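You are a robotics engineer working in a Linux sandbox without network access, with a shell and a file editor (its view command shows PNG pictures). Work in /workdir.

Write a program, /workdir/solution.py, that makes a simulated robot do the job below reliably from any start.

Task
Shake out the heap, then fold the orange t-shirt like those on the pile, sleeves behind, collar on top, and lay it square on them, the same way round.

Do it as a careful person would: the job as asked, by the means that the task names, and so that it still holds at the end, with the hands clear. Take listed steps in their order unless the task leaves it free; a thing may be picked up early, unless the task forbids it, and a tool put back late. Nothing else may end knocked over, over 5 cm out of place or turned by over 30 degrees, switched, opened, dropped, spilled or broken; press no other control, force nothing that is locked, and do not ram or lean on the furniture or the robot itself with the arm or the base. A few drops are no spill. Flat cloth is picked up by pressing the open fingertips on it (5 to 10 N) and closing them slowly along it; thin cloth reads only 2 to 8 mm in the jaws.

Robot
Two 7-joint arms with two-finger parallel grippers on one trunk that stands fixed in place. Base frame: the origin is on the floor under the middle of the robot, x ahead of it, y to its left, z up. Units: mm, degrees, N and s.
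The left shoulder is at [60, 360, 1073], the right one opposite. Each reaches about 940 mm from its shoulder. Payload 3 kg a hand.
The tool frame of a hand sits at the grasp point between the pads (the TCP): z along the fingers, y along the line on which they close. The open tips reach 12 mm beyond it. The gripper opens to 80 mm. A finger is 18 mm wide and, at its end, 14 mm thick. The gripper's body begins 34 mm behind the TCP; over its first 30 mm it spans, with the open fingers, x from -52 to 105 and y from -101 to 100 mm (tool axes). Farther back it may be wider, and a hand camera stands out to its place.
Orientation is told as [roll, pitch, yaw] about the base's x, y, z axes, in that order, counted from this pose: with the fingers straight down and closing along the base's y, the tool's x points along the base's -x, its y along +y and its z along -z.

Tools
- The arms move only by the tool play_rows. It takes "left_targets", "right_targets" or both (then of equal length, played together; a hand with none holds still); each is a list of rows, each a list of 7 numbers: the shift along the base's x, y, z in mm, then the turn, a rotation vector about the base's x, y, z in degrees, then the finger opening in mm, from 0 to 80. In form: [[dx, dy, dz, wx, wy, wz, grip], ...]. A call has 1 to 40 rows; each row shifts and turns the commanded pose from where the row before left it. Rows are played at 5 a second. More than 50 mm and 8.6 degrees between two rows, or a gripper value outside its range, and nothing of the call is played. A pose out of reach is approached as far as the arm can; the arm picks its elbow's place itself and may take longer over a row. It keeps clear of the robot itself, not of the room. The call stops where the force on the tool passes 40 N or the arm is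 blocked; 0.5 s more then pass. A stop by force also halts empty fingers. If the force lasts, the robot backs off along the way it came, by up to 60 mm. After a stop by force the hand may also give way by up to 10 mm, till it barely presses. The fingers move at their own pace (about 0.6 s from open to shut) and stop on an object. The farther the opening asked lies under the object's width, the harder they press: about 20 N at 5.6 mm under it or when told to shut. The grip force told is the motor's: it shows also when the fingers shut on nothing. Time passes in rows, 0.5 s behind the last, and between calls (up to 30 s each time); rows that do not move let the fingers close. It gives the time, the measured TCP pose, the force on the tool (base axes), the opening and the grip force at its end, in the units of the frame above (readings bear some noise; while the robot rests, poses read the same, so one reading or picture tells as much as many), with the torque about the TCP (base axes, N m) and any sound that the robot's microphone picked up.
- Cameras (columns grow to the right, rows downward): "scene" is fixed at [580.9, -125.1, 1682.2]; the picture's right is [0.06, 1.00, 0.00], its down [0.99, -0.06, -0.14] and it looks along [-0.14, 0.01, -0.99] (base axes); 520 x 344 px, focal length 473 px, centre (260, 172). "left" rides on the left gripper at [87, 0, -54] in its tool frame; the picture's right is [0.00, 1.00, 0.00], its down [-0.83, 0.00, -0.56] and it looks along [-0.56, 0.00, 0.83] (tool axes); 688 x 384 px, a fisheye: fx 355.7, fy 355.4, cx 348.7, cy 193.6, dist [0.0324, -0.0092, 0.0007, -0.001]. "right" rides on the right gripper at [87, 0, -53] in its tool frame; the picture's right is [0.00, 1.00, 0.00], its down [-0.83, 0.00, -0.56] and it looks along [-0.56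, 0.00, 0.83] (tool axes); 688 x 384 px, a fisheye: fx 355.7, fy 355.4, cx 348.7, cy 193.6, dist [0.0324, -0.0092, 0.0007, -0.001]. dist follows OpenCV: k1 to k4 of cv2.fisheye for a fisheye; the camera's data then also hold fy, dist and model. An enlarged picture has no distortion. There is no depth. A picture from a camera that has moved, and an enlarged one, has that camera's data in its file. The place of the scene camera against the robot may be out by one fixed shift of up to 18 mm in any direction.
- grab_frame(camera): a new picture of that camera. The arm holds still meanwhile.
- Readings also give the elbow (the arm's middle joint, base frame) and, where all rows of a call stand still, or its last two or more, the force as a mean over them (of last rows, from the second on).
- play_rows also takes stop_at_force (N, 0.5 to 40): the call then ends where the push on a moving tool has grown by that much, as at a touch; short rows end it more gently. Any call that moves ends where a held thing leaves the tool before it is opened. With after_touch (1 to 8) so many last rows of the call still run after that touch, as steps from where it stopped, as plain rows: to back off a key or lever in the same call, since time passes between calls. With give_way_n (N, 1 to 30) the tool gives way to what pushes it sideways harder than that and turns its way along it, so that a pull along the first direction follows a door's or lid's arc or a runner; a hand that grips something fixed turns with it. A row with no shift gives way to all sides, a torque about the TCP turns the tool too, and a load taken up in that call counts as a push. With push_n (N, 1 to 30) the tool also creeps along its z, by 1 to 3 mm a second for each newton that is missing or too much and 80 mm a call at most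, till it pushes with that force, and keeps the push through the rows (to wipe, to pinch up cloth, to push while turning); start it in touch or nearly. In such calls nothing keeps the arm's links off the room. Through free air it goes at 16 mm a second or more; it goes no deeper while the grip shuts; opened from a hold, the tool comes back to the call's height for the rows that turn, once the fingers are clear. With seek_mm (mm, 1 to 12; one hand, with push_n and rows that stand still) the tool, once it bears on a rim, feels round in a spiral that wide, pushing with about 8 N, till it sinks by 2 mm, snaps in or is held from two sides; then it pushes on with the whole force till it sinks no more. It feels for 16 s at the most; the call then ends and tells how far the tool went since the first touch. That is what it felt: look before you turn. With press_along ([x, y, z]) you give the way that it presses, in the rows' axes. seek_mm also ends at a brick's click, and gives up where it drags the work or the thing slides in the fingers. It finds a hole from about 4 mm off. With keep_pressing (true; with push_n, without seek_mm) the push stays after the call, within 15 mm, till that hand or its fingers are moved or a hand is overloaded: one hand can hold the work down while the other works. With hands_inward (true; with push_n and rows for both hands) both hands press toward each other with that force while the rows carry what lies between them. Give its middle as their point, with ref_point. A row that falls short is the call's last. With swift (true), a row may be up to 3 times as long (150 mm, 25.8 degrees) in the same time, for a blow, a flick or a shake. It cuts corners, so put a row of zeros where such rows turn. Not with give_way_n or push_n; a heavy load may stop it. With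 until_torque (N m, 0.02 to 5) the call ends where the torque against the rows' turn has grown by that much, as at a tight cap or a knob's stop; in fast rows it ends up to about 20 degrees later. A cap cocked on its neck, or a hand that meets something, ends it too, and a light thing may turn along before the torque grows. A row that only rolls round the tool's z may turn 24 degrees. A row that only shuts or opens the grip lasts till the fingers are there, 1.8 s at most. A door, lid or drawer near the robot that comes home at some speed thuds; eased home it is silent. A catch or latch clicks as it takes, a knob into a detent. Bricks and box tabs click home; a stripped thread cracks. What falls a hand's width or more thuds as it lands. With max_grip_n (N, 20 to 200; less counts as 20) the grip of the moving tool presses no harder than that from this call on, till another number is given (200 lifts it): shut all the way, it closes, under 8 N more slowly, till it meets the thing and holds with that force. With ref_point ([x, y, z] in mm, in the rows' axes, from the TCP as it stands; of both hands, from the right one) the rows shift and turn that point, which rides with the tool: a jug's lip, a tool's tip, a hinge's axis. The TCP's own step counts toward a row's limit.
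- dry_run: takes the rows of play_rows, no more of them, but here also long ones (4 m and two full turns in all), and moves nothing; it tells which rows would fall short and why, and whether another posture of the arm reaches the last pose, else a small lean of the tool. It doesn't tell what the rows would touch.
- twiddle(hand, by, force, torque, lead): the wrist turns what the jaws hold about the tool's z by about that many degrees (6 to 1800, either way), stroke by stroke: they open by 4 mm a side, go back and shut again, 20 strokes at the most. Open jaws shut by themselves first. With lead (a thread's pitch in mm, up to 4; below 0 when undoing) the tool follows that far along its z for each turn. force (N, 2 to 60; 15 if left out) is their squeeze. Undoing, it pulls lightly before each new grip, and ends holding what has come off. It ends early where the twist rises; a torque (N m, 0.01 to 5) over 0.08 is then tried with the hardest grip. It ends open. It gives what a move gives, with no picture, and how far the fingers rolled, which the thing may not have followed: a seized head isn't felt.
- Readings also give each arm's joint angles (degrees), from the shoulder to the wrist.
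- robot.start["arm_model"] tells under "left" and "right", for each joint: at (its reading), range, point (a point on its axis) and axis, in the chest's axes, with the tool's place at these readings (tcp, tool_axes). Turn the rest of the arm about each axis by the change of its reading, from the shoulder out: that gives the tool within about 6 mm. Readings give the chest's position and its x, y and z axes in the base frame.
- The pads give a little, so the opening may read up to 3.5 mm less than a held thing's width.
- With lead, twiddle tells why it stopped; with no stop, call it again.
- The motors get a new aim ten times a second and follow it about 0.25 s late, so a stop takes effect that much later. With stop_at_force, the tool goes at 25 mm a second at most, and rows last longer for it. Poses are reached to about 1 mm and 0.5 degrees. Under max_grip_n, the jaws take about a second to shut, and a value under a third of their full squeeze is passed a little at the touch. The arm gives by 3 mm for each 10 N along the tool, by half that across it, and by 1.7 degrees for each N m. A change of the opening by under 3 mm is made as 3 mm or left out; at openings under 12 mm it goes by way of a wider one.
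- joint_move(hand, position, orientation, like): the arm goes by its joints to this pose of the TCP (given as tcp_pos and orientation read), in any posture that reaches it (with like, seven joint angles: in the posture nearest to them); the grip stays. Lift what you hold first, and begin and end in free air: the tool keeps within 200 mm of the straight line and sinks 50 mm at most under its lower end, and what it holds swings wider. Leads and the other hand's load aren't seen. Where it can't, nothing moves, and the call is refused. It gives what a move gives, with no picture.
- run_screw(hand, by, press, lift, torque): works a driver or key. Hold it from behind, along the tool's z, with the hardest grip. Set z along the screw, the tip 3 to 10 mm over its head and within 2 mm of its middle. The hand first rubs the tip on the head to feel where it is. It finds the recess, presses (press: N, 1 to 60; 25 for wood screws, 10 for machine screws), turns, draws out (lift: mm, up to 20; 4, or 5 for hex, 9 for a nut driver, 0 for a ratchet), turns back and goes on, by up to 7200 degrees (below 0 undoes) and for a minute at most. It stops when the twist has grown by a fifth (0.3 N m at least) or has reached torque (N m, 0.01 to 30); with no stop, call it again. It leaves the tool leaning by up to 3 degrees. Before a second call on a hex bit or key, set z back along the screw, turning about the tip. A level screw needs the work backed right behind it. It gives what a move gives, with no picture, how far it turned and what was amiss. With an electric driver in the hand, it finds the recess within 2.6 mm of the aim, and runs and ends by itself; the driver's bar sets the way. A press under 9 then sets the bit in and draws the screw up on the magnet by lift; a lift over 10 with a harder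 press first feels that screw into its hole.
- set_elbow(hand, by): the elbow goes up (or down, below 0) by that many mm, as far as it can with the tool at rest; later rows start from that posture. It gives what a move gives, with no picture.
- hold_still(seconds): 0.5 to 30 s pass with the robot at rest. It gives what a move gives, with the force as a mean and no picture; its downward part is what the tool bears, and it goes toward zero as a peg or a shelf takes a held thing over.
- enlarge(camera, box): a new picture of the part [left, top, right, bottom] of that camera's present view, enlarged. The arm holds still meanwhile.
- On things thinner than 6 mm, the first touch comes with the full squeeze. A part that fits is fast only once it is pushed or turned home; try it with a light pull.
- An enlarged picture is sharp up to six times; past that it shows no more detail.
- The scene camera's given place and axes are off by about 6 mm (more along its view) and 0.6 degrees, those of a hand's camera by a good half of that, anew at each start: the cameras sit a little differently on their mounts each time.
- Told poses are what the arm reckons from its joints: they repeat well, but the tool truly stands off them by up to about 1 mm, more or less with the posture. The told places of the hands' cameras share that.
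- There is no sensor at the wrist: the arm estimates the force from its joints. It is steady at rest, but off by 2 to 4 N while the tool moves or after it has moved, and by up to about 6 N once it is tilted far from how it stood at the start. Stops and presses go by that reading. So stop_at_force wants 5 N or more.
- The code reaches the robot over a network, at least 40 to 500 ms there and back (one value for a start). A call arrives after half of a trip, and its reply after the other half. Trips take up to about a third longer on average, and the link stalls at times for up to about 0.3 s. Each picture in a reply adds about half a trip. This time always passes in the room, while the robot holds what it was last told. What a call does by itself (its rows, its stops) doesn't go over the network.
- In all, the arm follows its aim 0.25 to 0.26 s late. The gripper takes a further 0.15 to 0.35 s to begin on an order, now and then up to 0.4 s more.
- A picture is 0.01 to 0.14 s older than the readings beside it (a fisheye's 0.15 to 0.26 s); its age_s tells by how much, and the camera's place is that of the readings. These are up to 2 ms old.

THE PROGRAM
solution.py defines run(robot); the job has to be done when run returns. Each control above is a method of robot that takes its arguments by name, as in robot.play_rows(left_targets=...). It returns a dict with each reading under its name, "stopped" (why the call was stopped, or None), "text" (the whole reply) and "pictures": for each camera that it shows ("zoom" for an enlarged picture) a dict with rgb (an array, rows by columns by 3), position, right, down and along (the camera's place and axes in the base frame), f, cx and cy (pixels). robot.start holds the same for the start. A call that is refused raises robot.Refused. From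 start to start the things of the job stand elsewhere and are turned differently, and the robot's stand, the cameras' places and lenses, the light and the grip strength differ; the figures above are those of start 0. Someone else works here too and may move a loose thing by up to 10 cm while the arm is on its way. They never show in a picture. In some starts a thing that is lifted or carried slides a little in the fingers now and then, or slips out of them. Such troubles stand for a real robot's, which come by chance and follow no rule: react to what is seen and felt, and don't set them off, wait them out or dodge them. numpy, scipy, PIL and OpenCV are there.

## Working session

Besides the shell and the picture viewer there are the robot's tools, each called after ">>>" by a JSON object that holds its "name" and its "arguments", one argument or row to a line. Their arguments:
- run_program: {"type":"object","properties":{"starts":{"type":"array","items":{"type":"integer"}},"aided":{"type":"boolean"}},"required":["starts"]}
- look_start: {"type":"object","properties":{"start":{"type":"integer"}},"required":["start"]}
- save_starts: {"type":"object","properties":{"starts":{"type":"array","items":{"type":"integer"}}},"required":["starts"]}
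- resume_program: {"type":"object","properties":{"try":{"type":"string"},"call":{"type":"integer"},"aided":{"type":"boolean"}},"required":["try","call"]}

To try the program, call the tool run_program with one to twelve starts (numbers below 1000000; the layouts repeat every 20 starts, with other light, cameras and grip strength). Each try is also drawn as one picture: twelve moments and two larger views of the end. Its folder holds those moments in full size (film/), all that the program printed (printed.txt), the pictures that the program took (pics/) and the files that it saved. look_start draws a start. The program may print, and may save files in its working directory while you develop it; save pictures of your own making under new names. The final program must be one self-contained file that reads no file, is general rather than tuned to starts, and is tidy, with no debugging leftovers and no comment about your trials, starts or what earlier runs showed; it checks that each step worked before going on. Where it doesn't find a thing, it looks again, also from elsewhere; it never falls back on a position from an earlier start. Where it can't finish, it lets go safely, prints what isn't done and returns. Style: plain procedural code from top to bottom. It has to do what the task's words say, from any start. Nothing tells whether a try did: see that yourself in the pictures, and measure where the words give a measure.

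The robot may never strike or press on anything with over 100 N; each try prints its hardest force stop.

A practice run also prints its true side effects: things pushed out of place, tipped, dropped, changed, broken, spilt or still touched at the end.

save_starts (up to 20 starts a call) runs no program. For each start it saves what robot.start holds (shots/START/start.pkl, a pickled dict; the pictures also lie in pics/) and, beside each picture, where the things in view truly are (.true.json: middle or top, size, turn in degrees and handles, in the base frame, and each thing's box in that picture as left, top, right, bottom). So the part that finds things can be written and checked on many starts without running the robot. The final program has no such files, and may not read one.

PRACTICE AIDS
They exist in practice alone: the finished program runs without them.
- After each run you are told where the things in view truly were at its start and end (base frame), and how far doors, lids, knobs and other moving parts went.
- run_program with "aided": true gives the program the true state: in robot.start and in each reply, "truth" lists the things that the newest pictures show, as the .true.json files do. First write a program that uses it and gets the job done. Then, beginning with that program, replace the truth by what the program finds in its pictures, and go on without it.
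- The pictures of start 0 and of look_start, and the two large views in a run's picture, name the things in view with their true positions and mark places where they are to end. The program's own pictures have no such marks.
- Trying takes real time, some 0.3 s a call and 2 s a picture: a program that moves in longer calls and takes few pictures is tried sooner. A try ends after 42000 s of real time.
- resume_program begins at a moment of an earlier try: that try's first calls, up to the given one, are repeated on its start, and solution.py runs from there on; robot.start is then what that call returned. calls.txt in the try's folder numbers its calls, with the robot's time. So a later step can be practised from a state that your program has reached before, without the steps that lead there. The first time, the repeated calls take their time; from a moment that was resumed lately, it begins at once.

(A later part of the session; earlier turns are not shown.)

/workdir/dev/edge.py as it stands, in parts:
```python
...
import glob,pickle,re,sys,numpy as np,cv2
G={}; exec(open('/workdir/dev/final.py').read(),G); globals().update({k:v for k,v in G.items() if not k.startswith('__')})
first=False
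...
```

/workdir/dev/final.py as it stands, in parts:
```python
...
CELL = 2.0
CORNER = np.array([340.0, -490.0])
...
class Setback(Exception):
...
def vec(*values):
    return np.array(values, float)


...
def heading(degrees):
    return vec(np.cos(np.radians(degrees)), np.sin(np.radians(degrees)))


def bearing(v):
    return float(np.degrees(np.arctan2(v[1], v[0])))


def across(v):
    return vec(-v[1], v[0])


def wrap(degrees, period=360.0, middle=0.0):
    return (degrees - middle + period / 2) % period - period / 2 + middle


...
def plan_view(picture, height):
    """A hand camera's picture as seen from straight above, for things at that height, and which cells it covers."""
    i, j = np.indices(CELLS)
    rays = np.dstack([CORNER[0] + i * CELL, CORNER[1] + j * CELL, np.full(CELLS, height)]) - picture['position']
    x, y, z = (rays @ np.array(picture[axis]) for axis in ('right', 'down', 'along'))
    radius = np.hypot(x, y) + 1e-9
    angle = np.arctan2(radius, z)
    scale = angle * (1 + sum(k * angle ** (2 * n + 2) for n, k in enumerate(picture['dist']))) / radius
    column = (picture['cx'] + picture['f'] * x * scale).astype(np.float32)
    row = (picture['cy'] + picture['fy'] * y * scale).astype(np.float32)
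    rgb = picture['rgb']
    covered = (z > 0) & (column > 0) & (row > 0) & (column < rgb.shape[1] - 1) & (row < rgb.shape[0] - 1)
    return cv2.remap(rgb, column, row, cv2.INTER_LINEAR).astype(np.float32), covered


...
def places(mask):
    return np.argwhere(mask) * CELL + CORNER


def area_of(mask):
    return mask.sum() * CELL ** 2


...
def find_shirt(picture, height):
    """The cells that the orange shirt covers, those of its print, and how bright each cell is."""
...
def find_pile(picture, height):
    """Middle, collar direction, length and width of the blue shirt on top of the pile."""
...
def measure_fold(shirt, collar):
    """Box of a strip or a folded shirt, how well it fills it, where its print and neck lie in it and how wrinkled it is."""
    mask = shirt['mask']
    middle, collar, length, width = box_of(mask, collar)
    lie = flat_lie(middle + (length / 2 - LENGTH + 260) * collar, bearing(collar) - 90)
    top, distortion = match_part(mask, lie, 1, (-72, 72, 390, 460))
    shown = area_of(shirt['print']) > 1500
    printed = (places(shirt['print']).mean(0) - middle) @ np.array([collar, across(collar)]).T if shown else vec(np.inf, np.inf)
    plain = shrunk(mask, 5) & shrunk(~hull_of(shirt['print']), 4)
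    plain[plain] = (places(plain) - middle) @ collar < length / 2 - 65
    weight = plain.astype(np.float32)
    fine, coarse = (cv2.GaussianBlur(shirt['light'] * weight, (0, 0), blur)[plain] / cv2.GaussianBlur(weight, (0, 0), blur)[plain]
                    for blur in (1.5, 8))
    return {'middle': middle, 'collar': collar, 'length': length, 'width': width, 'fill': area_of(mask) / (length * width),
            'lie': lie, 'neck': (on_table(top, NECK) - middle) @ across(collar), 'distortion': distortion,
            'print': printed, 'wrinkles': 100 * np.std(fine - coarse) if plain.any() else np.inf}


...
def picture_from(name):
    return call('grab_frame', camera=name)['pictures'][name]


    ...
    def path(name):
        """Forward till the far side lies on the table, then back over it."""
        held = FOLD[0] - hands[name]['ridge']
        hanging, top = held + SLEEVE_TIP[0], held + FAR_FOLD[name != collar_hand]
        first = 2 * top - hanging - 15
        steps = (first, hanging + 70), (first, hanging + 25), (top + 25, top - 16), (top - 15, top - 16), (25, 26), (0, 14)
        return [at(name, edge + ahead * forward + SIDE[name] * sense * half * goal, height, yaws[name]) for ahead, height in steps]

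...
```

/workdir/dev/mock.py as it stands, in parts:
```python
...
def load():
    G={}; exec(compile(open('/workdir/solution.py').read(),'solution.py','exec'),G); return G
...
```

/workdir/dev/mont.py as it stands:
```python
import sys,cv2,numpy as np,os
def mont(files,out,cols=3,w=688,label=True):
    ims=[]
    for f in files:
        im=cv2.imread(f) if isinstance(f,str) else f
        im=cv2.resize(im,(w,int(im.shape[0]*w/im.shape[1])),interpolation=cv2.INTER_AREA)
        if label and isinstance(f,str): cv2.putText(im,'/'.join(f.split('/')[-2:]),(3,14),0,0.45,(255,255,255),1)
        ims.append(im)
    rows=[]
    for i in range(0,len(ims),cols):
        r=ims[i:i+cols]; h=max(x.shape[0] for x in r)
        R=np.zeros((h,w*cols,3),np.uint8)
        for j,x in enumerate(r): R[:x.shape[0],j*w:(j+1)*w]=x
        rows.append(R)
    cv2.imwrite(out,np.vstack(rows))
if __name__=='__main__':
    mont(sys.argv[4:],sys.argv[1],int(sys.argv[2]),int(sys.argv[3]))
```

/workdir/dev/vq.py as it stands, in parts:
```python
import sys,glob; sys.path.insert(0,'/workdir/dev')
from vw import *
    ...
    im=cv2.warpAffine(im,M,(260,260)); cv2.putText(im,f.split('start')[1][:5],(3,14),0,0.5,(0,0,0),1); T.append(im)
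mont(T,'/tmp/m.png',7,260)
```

View /workdir/runs/019_start105/film.png

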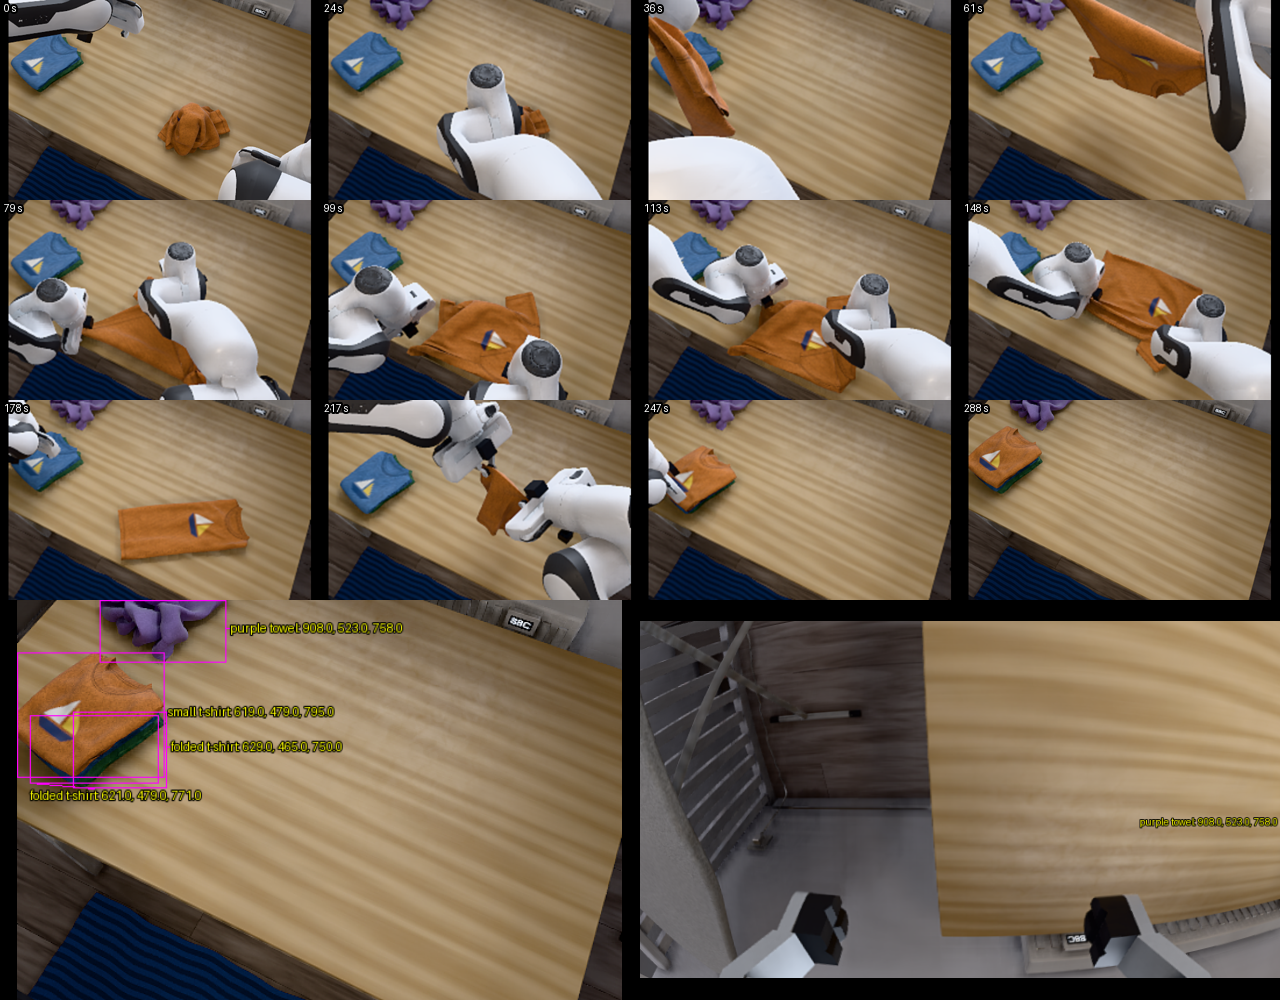

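```bash
cd /workdir; cat > dev/fin.py <<'E'
"""final packets of an unaided batch against the true pile: python3 dev/fin.py 019 (needs dev/true_019.txt)"""
import glob,json,sys,numpy as np,cv2
sys.path.insert(0,'/workdir/dev')
from mont import mont
G={}; exec(open('/workdir/dev/final.py').read(),G); globals().update({k:v for k,v in G.items() if not k.startswith('__')})
def pic(f):
    p=json.load(open(f)); p['rgb']=cv2.imread(f[:-4]+'png')[...,::-1].copy(); p['position']=np.array(p['position']); return p
if __name__=='__main__':
  T=[]
  for l in open('/workdir/dev/true_%s.txt'%sys.argv[1]):
    k,x,y,yaw,ox,oy,nx,ny=map(float,l.split()); c=vec(x,y); w=heading(yaw+90); F=np.array([w,across(w)]).T
    fs=sorted(glob.glob('/workdir/runs/%s_start%d/pics/*_left.json'%(sys.argv[1],k)),key=lambda f:int(f.split('/')[-1].split('_')[0]))
    p=pic(fs[-1]); s=find_shirt(p,796); m=measure_fold(s,w)
    # the pile as this camera saw it, and its size
    sizes=[]
    for f in fs:
        try:
            q=pic(f)
            if q['position'][2]<1270: sizes.append(find_pile(q,772)[2:])
        except Setback: pass
    size=np.median(sizes,axis=0)
    q=(places(s['mask'])-c)@F; lo,hi=np.percentile(q,[0.3,99.7],axis=0)
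    r=(places(s['mask'])-m['middle'])@np.array([m['collar'],across(m['collar'])]).T; pro=[]
    for ax in (0,1):
        for sg in (1,-1):
            b=np.round(r[:,1-ax]/6); e=np.array([(sg*r[b==kk,ax]).max() for kk in np.unique(b)]); pro.append(e.max()-np.median(e))
    print('%d LxW %.0fx%.0f (pile seen %.0fx%.0f, true 229x189) edges vs true box far %+.0f near %+.0f L %+.0f R %+.0f | turn %+.0f fill %.3f sticks %s wr %.1f ds %.1f | true mid %s neck %s'%(
        k,m['length'],m['width'],*size,hi[0]+1-114.5,-lo[0]+1-114.5,hi[1]+1-94.5,-lo[1]+1-94.5,wrap(bearing(m['collar'])-yaw-90),m['fill'],np.round(pro).astype(int),m['wrinkles'],m['distortion'],np.round((vec(ox,oy)-c)@F).astype(int),np.round((vec(nx,ny)-c)@F).astype(int)))
    im=plan_view(p,796)[0].astype(np.uint8)[...,::-1].copy()
    i,j=((c-CORNER)/CELL); M=cv2.getRotationMatrix2D((float(j),float(i)),180-(yaw+90),2.4); M[:,2]+=np.array([190-j,190-i])
    im=cv2.warpAffine(im,M,(380,380),flags=cv2.INTER_CUBIC)
    cv2.rectangle(im,(int(190-94.5*1.2),int(190-114.5*1.2)),(int(190+94.5*1.2),int(190+114.5*1.2)),(255,255,255),1)
    cv2.putText(im,'%d'%k,(3,18),0,0.6,(0,0,0),2); T.append(im)
  mont(T,'/tmp/m.png',4,380)
E
cat > dev/true_019.txt <<'E'
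100 578 458 -64 573 454 686 489
101 593 462 -117 590 459 691 399
102 653 450 -88 650 456 766 468
103 616 389 -56 608 385 717 438
104 611 484 -108 609 486 720 447
105 621 479 -105 619 479 731 459
106 616 393 -62 601 393 704 439
107 630 460 -109 621 456 721 409
108 601 425 -61 590 430 680 496
109 592 414 -96 586 415 700 397
110 610 390 -67 607 386 717 431
111 561 383 -90 558 390 674 395
E
python3 dev/fin.py 019
```

```text
100 LxW 229x200 (pile seen 214x179, true 229x189) edges vs true box far -2 near +1 L -2 R +13 | turn -1 fill 0.924 sticks [13  2  5  6] wr 3.6 ds 2.8 | true mid [-6 -1] neck [111 -19]
101 LxW 230x191 (pile seen 216x181, true 229x189) edges vs true box far +5 near -4 L -10 R +11 | turn +0 fill 0.912 sticks [11  4  6  9] wr 2.5 ds 1.2 | true mid [-1 -4] neck [116 -12]
102 LxW 229x196 (pile seen 215x180, true 229x189) edges vs true box far +6 near -7 L +11 R -4 | turn -2 fill 0.933 sticks [12  2  4  1] wr 2.5 ds 1.3 | true mid [-3  6] neck [114  14]
103 LxW 231x201 (pile seen 213x178, true 229x189) edges vs true box far -9 near +11 L +10 R +1 | turn +1 fill 0.897 sticks [ 9  5 12 10] wr 3.9 ds 2.4 | true mid [-9  1] neck [111 -16]
104 LxW 234x196 (pile seen 217x182, true 229x189) edges vs true box far +5 near -2 L +7 R +2 | turn +4 fill 0.925 sticks [12  5  6  5] wr 2.4 ds 1.1 | true mid [-3  1] neck [115  -2]
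105 LxW 229x203 (pile seen 214x179, true 229x189) edges vs true box far -0 near -1 L -0 R +13 | turn +0 fill 0.912 sticks [10  4  4 10] wr 2.9 ds 1.4 | true mid [-2 -1] neck [111   9]
106 LxW 222x182 (pile seen 212x177, true 229x189) edges vs true box far -15 near +7 L +12 R -20 | turn +1 fill 0.921 sticks [10  4  9  5] wr 2.0 ds 1.5 | true mid [-13   7] neck [99 -1]
107 LxW 222x174 (pile seen 215x180, true 229x189) edges vs true box far -7 near -1 L -20 R +4 | turn +1 fill 0.937 sticks [10  4  4  3] wr 4.4 ds 2.9 | true mid [-7 -7] neck [103 -19]
108 LxW 221x180 (pile seen 213x178, true 229x189) edges vs true box far -6 near -3 L +5 R -14 | turn +1 fill 0.930 sticks [12  3  4  3] wr 4.3 ds 2.4 | true mid [-7 10] neck [104  24]
109 LxW 235x213 (pile seen 216x181, true 229x189) edges vs true box far -6 near +12 L +13 R +9 | turn +3 fill 0.878 sticks [12  2 16 12] wr 2.5 ds 1.6 | true mid [-6  0] neck [109  -6]
110 LxW 230x195 (pile seen 214x179, true 229x189) edges vs true box far +6 near -4 L -3 R +8 | turn +4 fill 0.921 sticks [11  5  4  6] wr 2.7 ds 1.7 | true mid [-4 -3] neck [115  -4]
111 LxW 237x193 (pile seen 217x182, true 229x189) edges vs true box far +2 near +6 L +8 R -4 | turn +0 fill 0.937 sticks [12  4  8  4] wr 2.5 ds 1.3 | true mid [-3  7] neck [113  12]
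```

View /tmp/m.png

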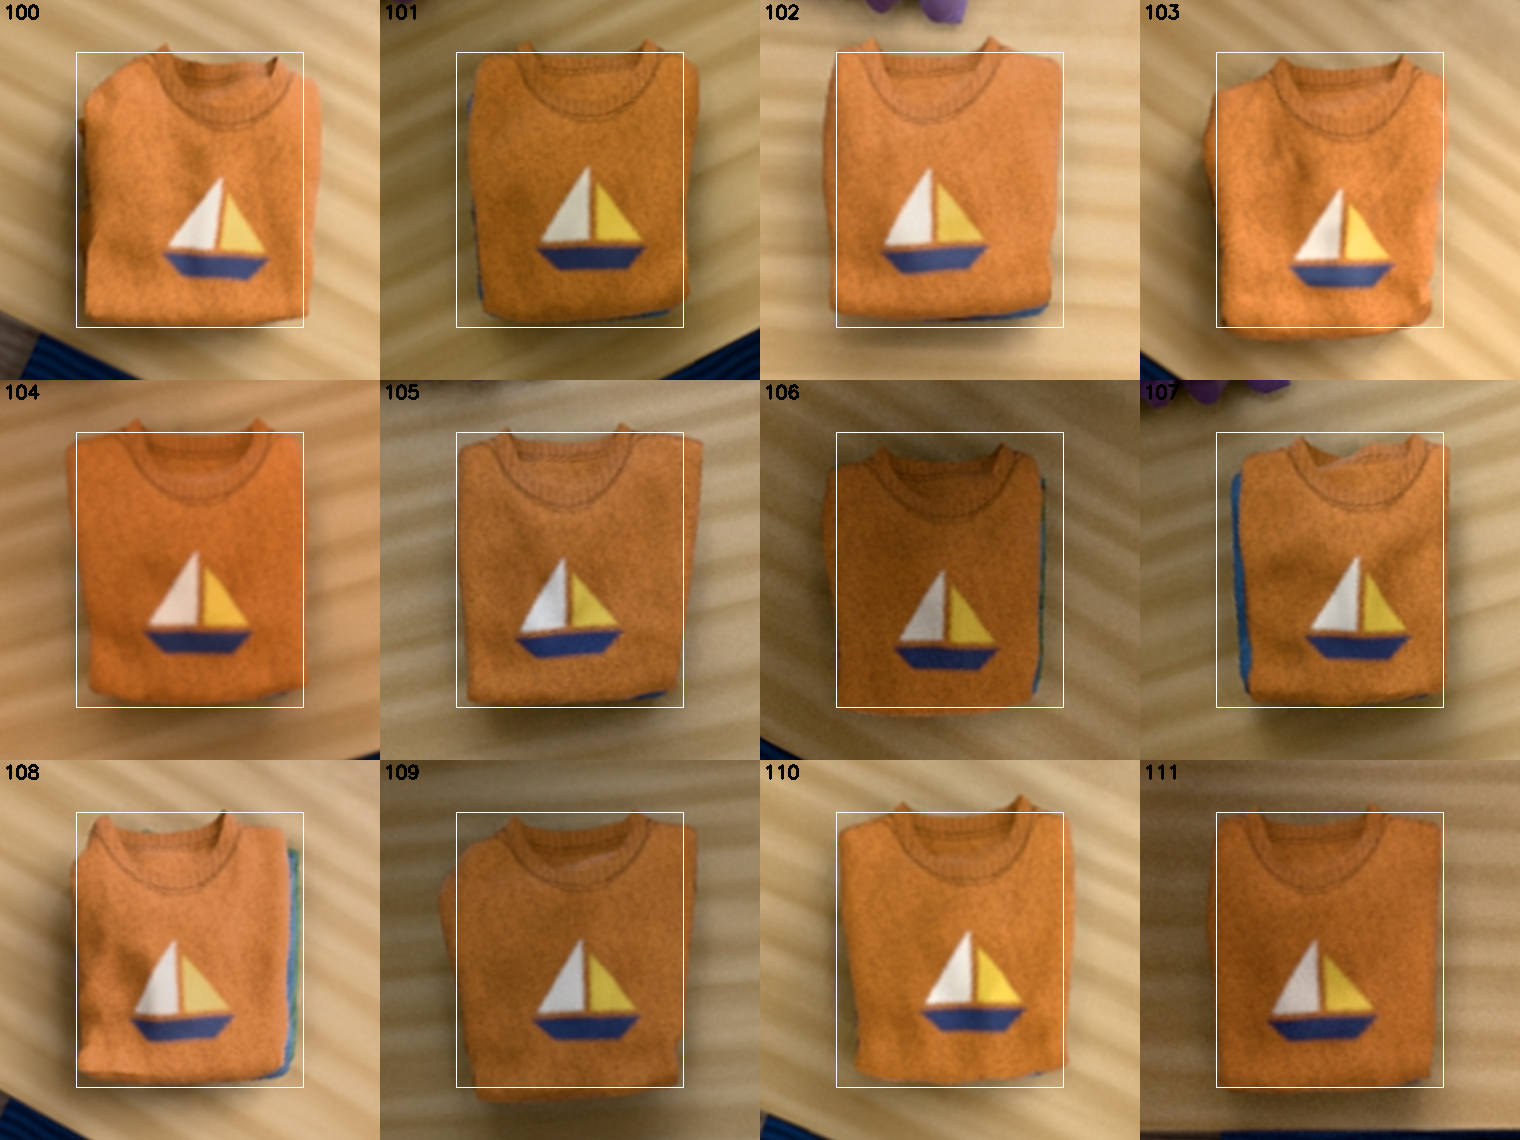

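```bash
cd /workdir; cat > dev/seq.py <<'E'
import sys; sys.path.insert(0,'/workdir/dev')
from fin import *
T=[]
for k in sys.argv[2:]:
    d='/workdir/runs/%s_start%s'%(sys.argv[1],k)
    ts=[float(l.split()[1]) for l in open(d+'/calls.txt') if 'grab_frame' in l]
    fs=sorted(glob.glob(d+'/pics/*.json'),key=lambda f:int(f.split('/')[-1].split('_')[0]))
    fs=[f for f in fs if int(f.split('/')[-1].split('_')[0])>0 and 'scene' not in f]
    gs=[]
    for f in fs:
        p=pic(f)
        if abs(p['position'][0]-447)<60 and p['position'][2]>1300 and abs(abs(p['position'][1])-70)<15: gs.append((f,p))
    for f,p in gs:
        im=plan_view(p,746)[0].astype(np.uint8)[20:290,20:400,::-1][::-1,::-1].copy(); txt='%s/%s'%(k,f.split('/')[-1][:-5][:5]); t2=''
        if 'right' in f:
            try:
                s=find_shirt(p,748); pts=places(s['mask']); v,a=np.linalg.eigh(np.cov(pts.T))
                c=a[:,1]
                if area_of(s['print'])>1500 and (places(s['print']).mean(0)-pts.mean(0))@c<0: c=-c
                m=measure_fold(s,c)
                if m['length']>385 and m['width']<235 and m['fill']>0.8: t2='W%.0f f%.3f b%.0f n%.0f d%.1f L%.0f'%(m['width'],m['fill'],m['print'][1],m['neck'],m['distortion'],m['length'])
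            except Setback: pass
        cv2.putText(im,txt,(3,20),0,0.7,(0,0,0),2); cv2.putText(im,t2,(3,262),0,0.62,(255,255,255),2); T.append(im)
print(len(T)); mont(T,'/tmp/m.png',8,240)
E
python3 dev/seq.py 019 109 110
```

```text
60
```

View /tmp/m.png

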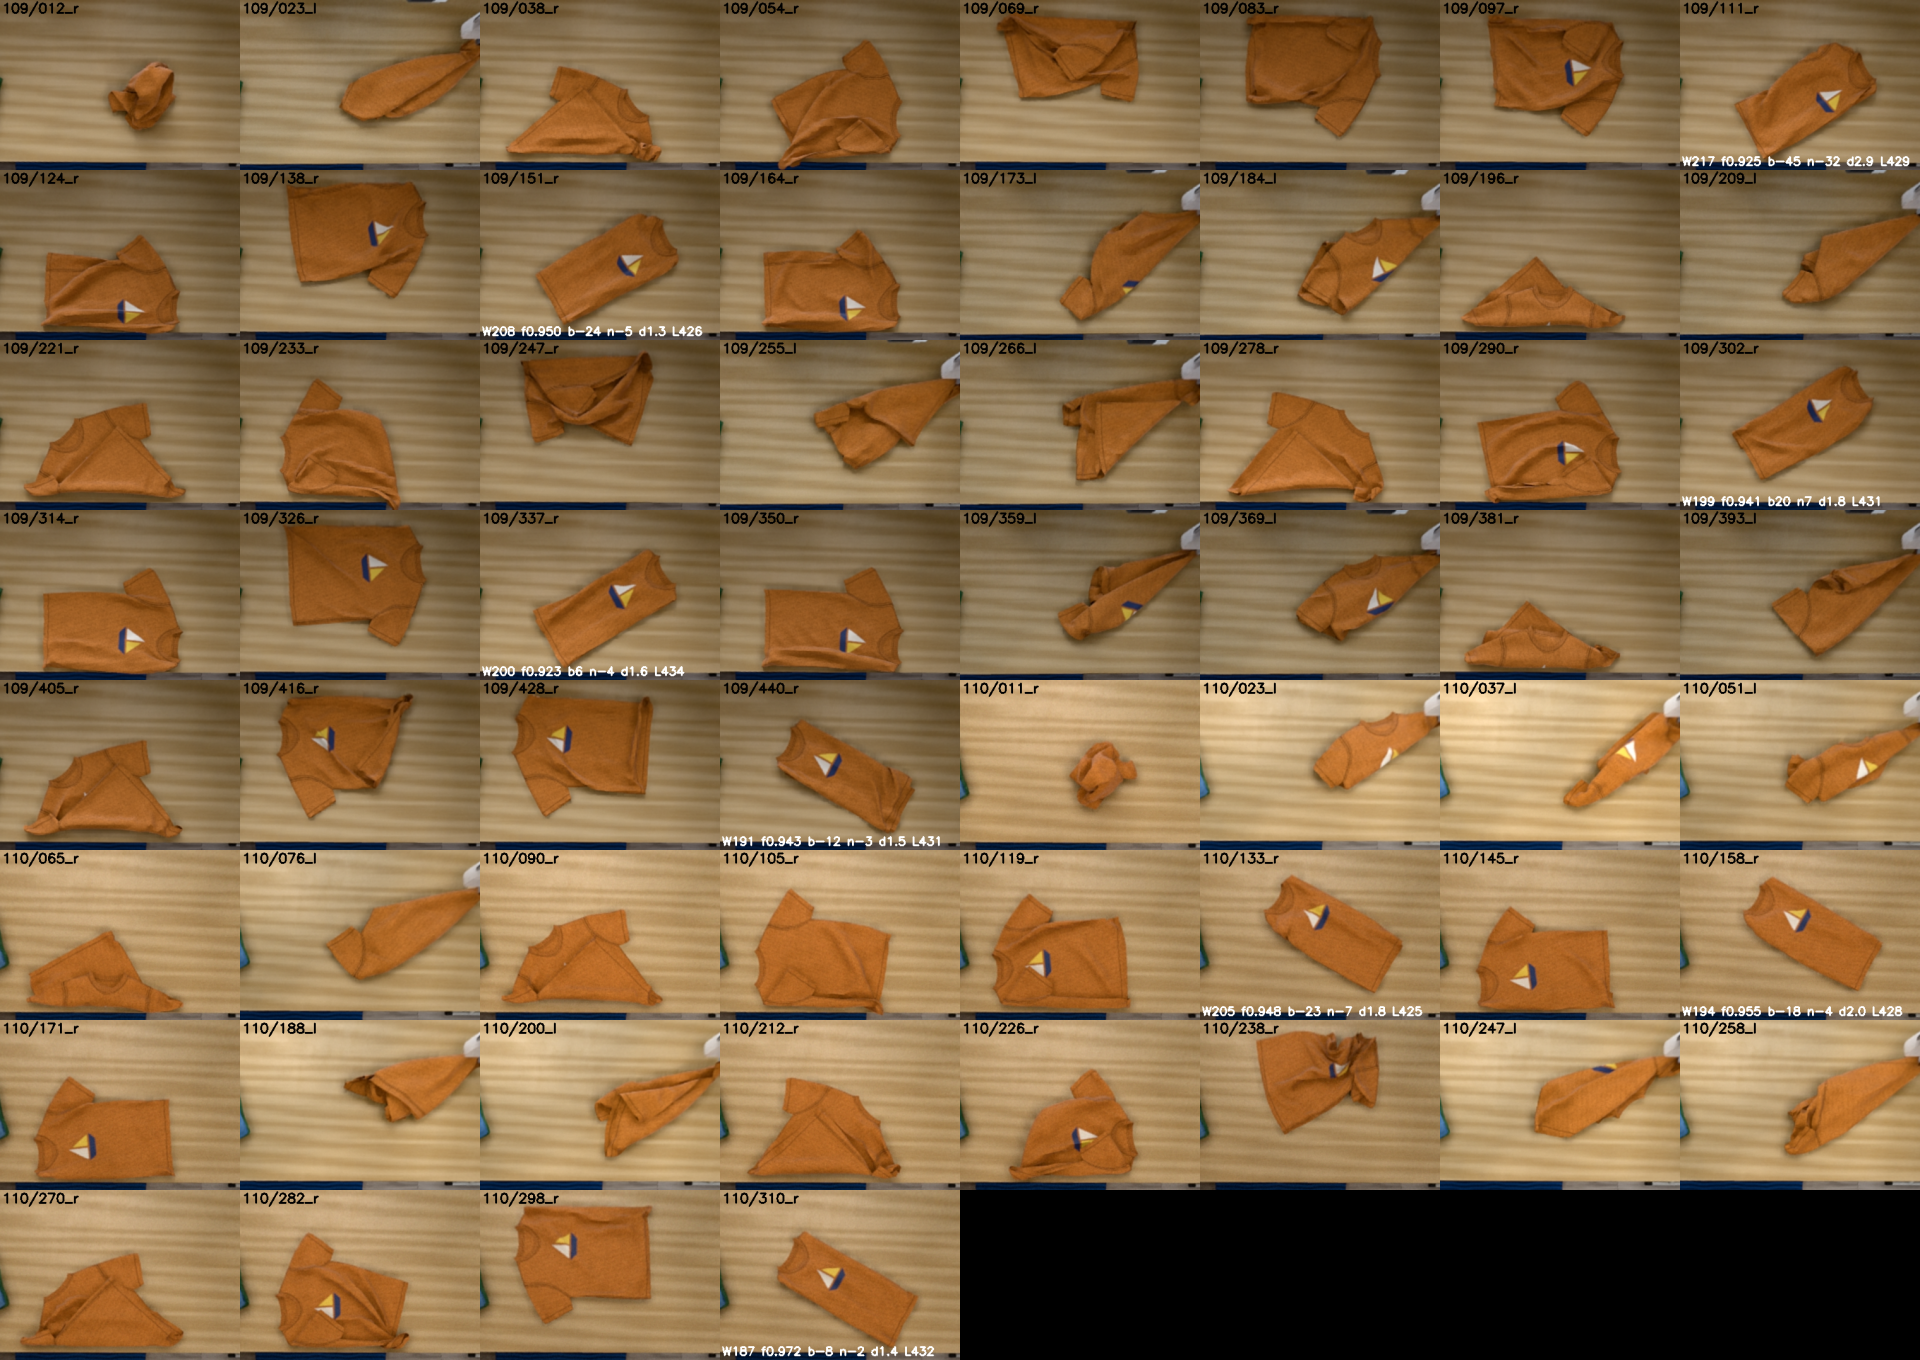

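```bash
cd /workdir; python3 dev/seq.py 019 100 108 106
```

```text
72
```

View /tmp/m.png

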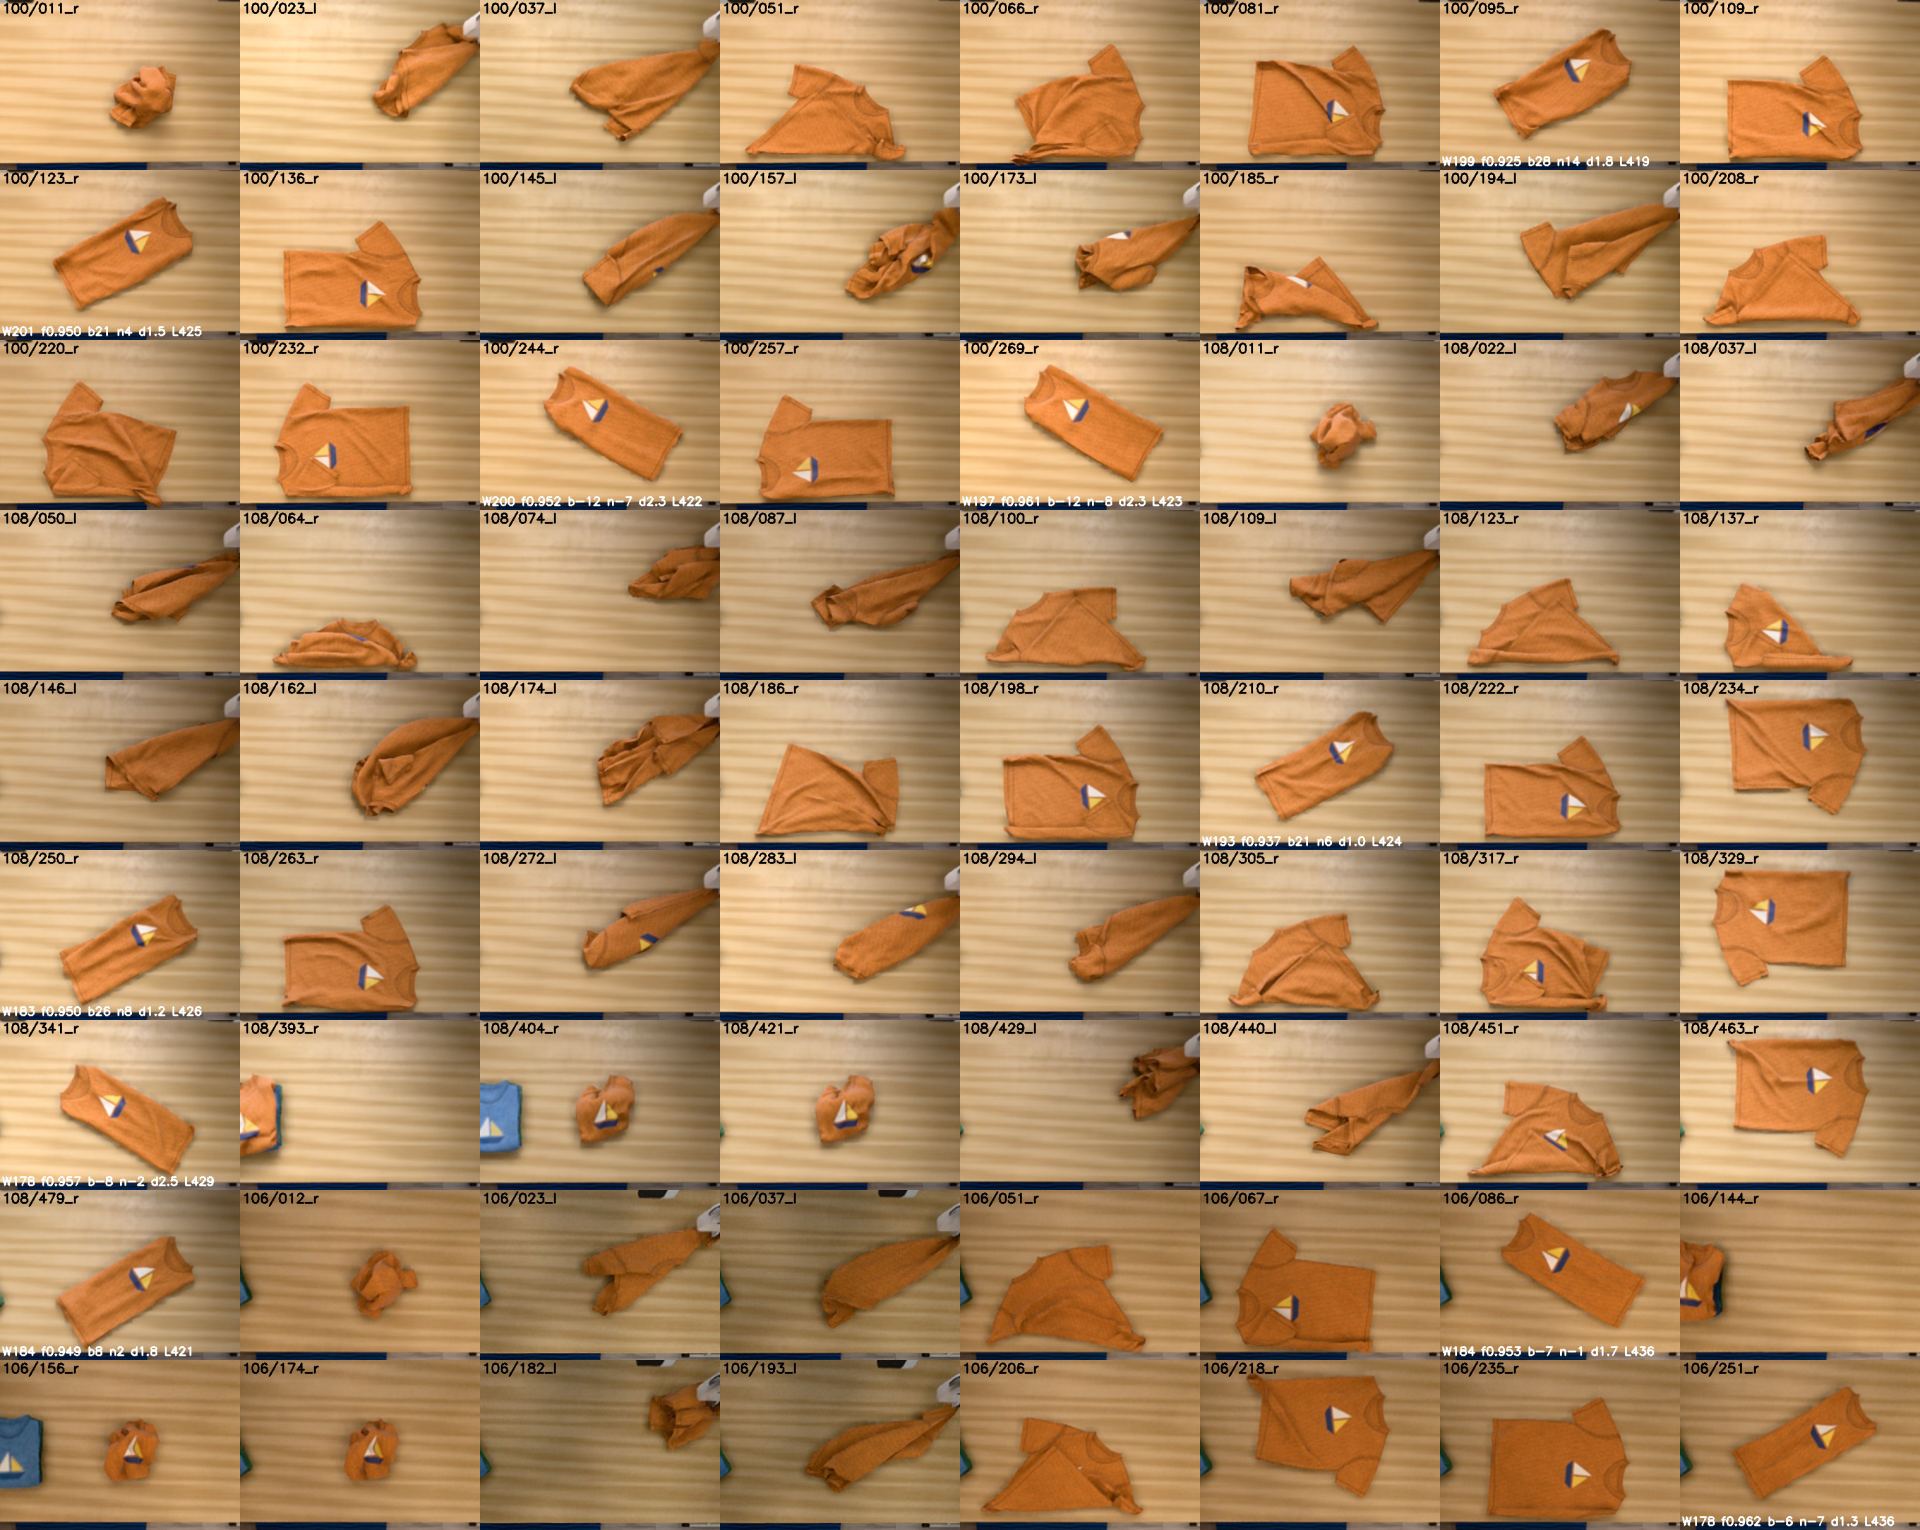

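```bash
cd /workdir; python3 - <<'E'
import sys; sys.path.insert(0,'/workdir/dev')
from fin import *
T=[]
for k,n in ((106,144),(108,393)):
    d='/workdir/runs/019_start%d'%k
    fs=sorted(glob.glob(d+'/pics/*_left.json'),key=lambda f:int(f.split('/')[-1].split('_')[0]))
    fs=[f for f in fs if int(f.split('/')[-1].split('_')[0])<n][-2:]
    for f in fs:
        p=pic(f); T.append(p['rgb'][40:380,170:530,::-1][::-1,::-1].copy())
mont(T,'/tmp/m.png',4,420)
# rhythm of calls between the last look at the pile and the look at the packet
for k in range(100,112):
    L=[l.split() for l in open('/workdir/runs/019_start%d/calls.txt'%k)]
    t=[float(l[1]) for l in L]; g=[i for i,l in enumerate(L) if l[3]=='grab_frame']
    for a,b in zip(g,g[1:]):
        h=[i for i in range(a,b) if L[i][3]=='hold_still']
        if len(h)>=3 and b-a>20: print(k,'t%.0f'%t[a],'calls',b-a,' '.join('%.1f'%(t[i]-t[i-1]) for i in range(a+1,h[0]+3)))
E
```

```text
100 t637 calls 28 5.7 1.6 1.5 3.6 1.4 4.6 3.8 2.0 4.5 2.6
101 t348 calls 27 5.1 2.4 1.6 3.6 2.0 5.1 4.2 2.0 3.9 3.2
102 t175 calls 28 5.1 1.6 1.4 3.6 1.3 5.5 3.5 1.9 4.7 7.3
103 t214 calls 27 4.6 1.4 1.3 3.4 1.1 4.0 2.6 1.7 3.6 7.2
104 t213 calls 27 5.0 1.5 1.4 3.5 1.0 4.9 3.0 1.9 3.6 6.5
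105 t197 calls 28 5.7 2.3 1.4 3.5 1.2 5.5 3.3 1.9 3.7 7.3
106 t201 calls 31 5.0 1.6 1.3 3.5 1.7 1.9 0.9 4.1 1.2 4.5 3.5 1.9 4.6 7.3
106 t546 calls 27 5.2 2.3 1.5 3.6 1.1 4.6 2.9 1.9 3.9 2.2
107 t176 calls 27 4.7 1.4 2.0 9.0 0.9 4.9 3.7 1.8 3.8 2.7
108 t764 calls 31 4.7 1.4 1.1 3.4 1.0 1.2 0.8 3.9 1.0 4.2 2.7 1.8 3.8 2.2
108 t1034 calls 28 4.8 1.6 1.3 13.6 0.9 4.5 3.4 1.7 4.4 2.8
109 t1098 calls 28 5.4 1.9 1.5 3.8 1.3 4.6 4.1 2.2 4.6 2.6
110 t745 calls 28 5.0 2.4 1.6 3.6 1.2 4.4 3.6 2.0 3.9 3.0
111 t170 calls 28 4.7 1.6 1.1 3.4 0.9 4.6 3.0 1.7 3.5 6.4
```

View /tmp/m.png

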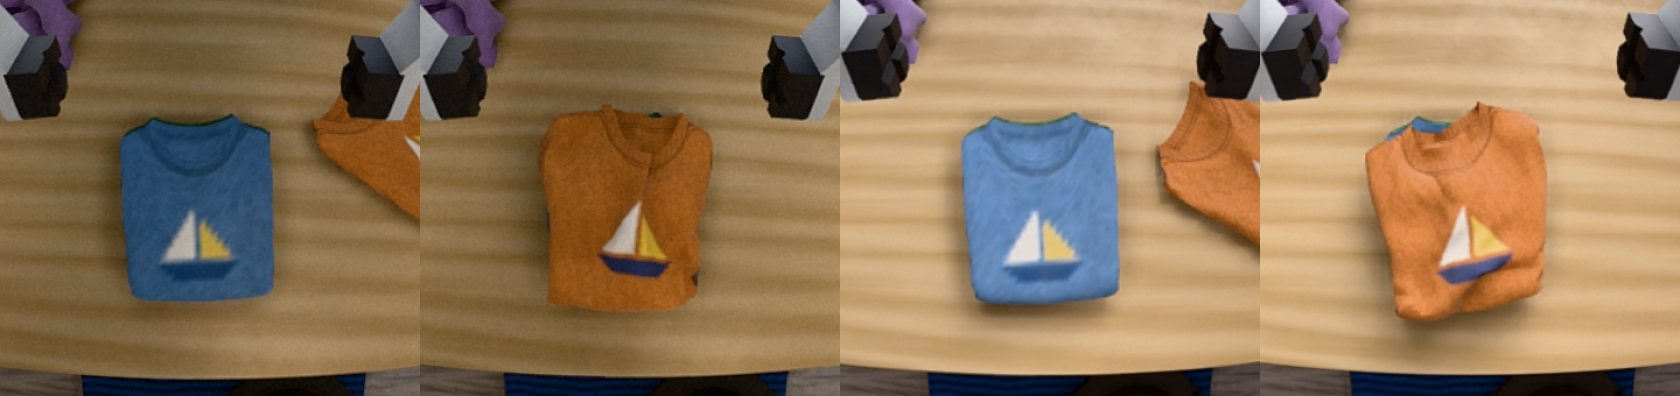

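```bash
cd /workdir; python3 - <<'E'
import glob,re
rows=[]
for d in sorted(glob.glob('runs/01[78]_start*')):
    L=open(d+'/log.txt').read().split('\n'); hd=''
    for i,l in enumerate(L):
        m=re.search(r' strip \[[^]]*\] (-?\d+) L,W \d+ (\d+).* top (\d+)',l)
        if m: hd='%4s W%s top%s'%m.groups()
        if 'PINCH half' in l:
            a,b,c=L[i-3],L[i-2],L[i-1]
            P=lambda s:{h:(float(z),float(g),[int(x) for x in F.split(',')]) for h,z,g,F in re.findall(r'([LR]) \[[^,]*,[^,]*,([^]]*)\] miss \d+ gap ([\d.]+) F \[([^]]*)\]',s)}
            A,B,C=P(a),P(b),P(c); dt=float(b.split()[1])-float(a.split()[1])
            for h in C:
                if h in A and h in B: rows.append((C[h][1],'%s %s %s first=%s z %.0f>%.0f F0 %s F1 %s Fup %s dt %.1f'%(d[5:8]+'/'+d[14:],h,hd,l.split()[4]=='27.0',A[h][0],B[h][0],A[h][2],B[h][2],C[h][2],dt)))
for g,s in sorted(rows):
    if 'first=True' in s and (g<6.7 or g>7.9): print(g,s.replace('first=True ',''))
E
```

```text
2.2 017/45 R  -60 W175 top767 z 766>759 F0 [1, -2, 2] F1 [0, -1, 6] Fup [-1, 2, 0] dt 3.5
2.9 018/65 L   61 W191 top769 z 766>757 F0 [0, -2, 2] F1 [-2, 0, 8] Fup [-1, -1, 1] dt 3.4
3.0 018/77 L  -61 W179 top767 z 764>758 F0 [0, 0, 3] F1 [0, 0, 7] Fup [-1, -1, 2] dt 3.5
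3.1 017/56 R  -59 W182 top768 z 765>758 F0 [-2, -1, 4] F1 [-1, -3, 6] Fup [-1, -1, 2] dt 3.4
3.1 018/65 R  -61 W196 top770 z 766>757 F0 [0, 3, 0] F1 [1, 2, 7] Fup [2, 0, -2] dt 3.4
4.0 017/55 R  -59 W173 top762 z 766>758 F0 [1, 0, 2] F1 [3, 0, 8] Fup [0, 0, -1] dt 3.8
4.4 018/71 R  -60 W176 top767 z 766>759 F0 [0, -1, 1] F1 [1, 1, 5] Fup [1, -1, 1] dt 3.7
4.8 018/65 L  -61 W196 top770 z 766>759 F0 [2, 0, 1] F1 [-3, -2, 8] Fup [0, -2, 0] dt 3.4
5.5 017/58 L  -59 W167 top766 z 766>758 F0 [2, -1, 0] F1 [0, -2, 6] Fup [1, -1, -1] dt 3.4
5.5 018/77 R  -61 W179 top767 z 766>757 F0 [0, 0, 0] F1 [0, 1, 7] Fup [1, 0, -1] dt 3.5
5.5 018/78 L  -56 W184 top763 z 765>758 F0 [-1, -1, 0] F1 [-2, -2, 7] Fup [-1, -1, 0] dt 3.5
5.7 018/67 L   59 W192 top765 z 766>758 F0 [1, 2, 0] F1 [3, 1, 7] Fup [2, 1, 0] dt 3.5
5.9 018/77 L   59 W185 top768 z 764>758 F0 [-1, 0, 1] F1 [1, 0, 6] Fup [0, 1, 1] dt 3.5
6.0 017/58 R  -59 W167 top766 z 764>759 F0 [0, 0, 1] F1 [0, -1, 7] Fup [0, 2, 1] dt 3.4
6.0 018/78 L   59 W186 top763 z 766>758 F0 [-2, 0, 0] F1 [0, -1, 8] Fup [-1, -1, -1] dt 3.4
6.1 017/59 L   59 W182 top764 z 765>759 F0 [0, 2, 2] F1 [0, 0, 7] Fup [0, 0, 0] dt 3.4
6.1 018/61 R   64 W198 top763 z 766>757 F0 [-1, 0, -2] F1 [-2, -1, 8] Fup [-1, 0, -1] dt 13.3
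6.1 018/69 R  -60 W192 top767 z 765>759 F0 [0, 0, 0] F1 [2, 0, 7] Fup [2, 0, -1] dt 3.6
6.2 017/55 L  -59 W173 top762 z 765>758 F0 [0, 0, 1] F1 [1, 0, 8] Fup [0, 0, 2] dt 3.8
6.3 017/59 R   59 W182 top764 z 764>758 F0 [1, 0, 1] F1 [-1, -1, 7] Fup [2, 0, -2] dt 3.4
6.4 018/71 L  -60 W176 top767 z 765>758 F0 [1, 1, 2] F1 [1, 2, 5] Fup [0, 0, -1] dt 3.7
6.5 018/61 L   64 W198 top763 z 765>757 F0 [-1, 2, -2] F1 [-1, 1, 7] Fup [-1, 1, 0] dt 13.3
6.6 017/50 R   60 W172 top767 z 766>758 F0 [-1, 1, 2] F1 [-2, 2, 8] Fup [-2, 3, -1] dt 3.6
6.6 018/67 R   59 W192 top765 z 765>759 F0 [1, -1, 0] F1 [1, -1, 7] Fup [1, -1, -1] dt 3.5
8.1 018/60 R   61 W180 top762 z 766>758 F0 [2, 1, 0] F1 [1, 1, 7] Fup [1, 1, 0] dt 3.7
8.1 018/72 L  -59 W176 top766 z 765>759 F0 [0, -1, -1] F1 [-1, -2, 9] Fup [0, -1, -1] dt 3.4
8.1 018/72 R  -60 W181 top768 z 766>758 F0 [3, -1, -2] F1 [2, -1, 7] Fup [3, -1, 0] dt 3.5
8.2 017/48 R  -60 W179 top774 z 765>758 F0 [1, 0, 1] F1 [1, 1, 8] Fup [1, 1, 0] dt 3.4
8.2 017/56 L  -59 W182 top768 z 765>758 F0 [0, 0, -1] F1 [-2, -1, 7] Fup [-1, 0, -2] dt 3.4
8.3 018/62 R  -58 W187 top767 z 765>758 F0 [-2, 0, -1] F1 [-3, 0, 7] Fup [-1, -1, -1] dt 9.4
```

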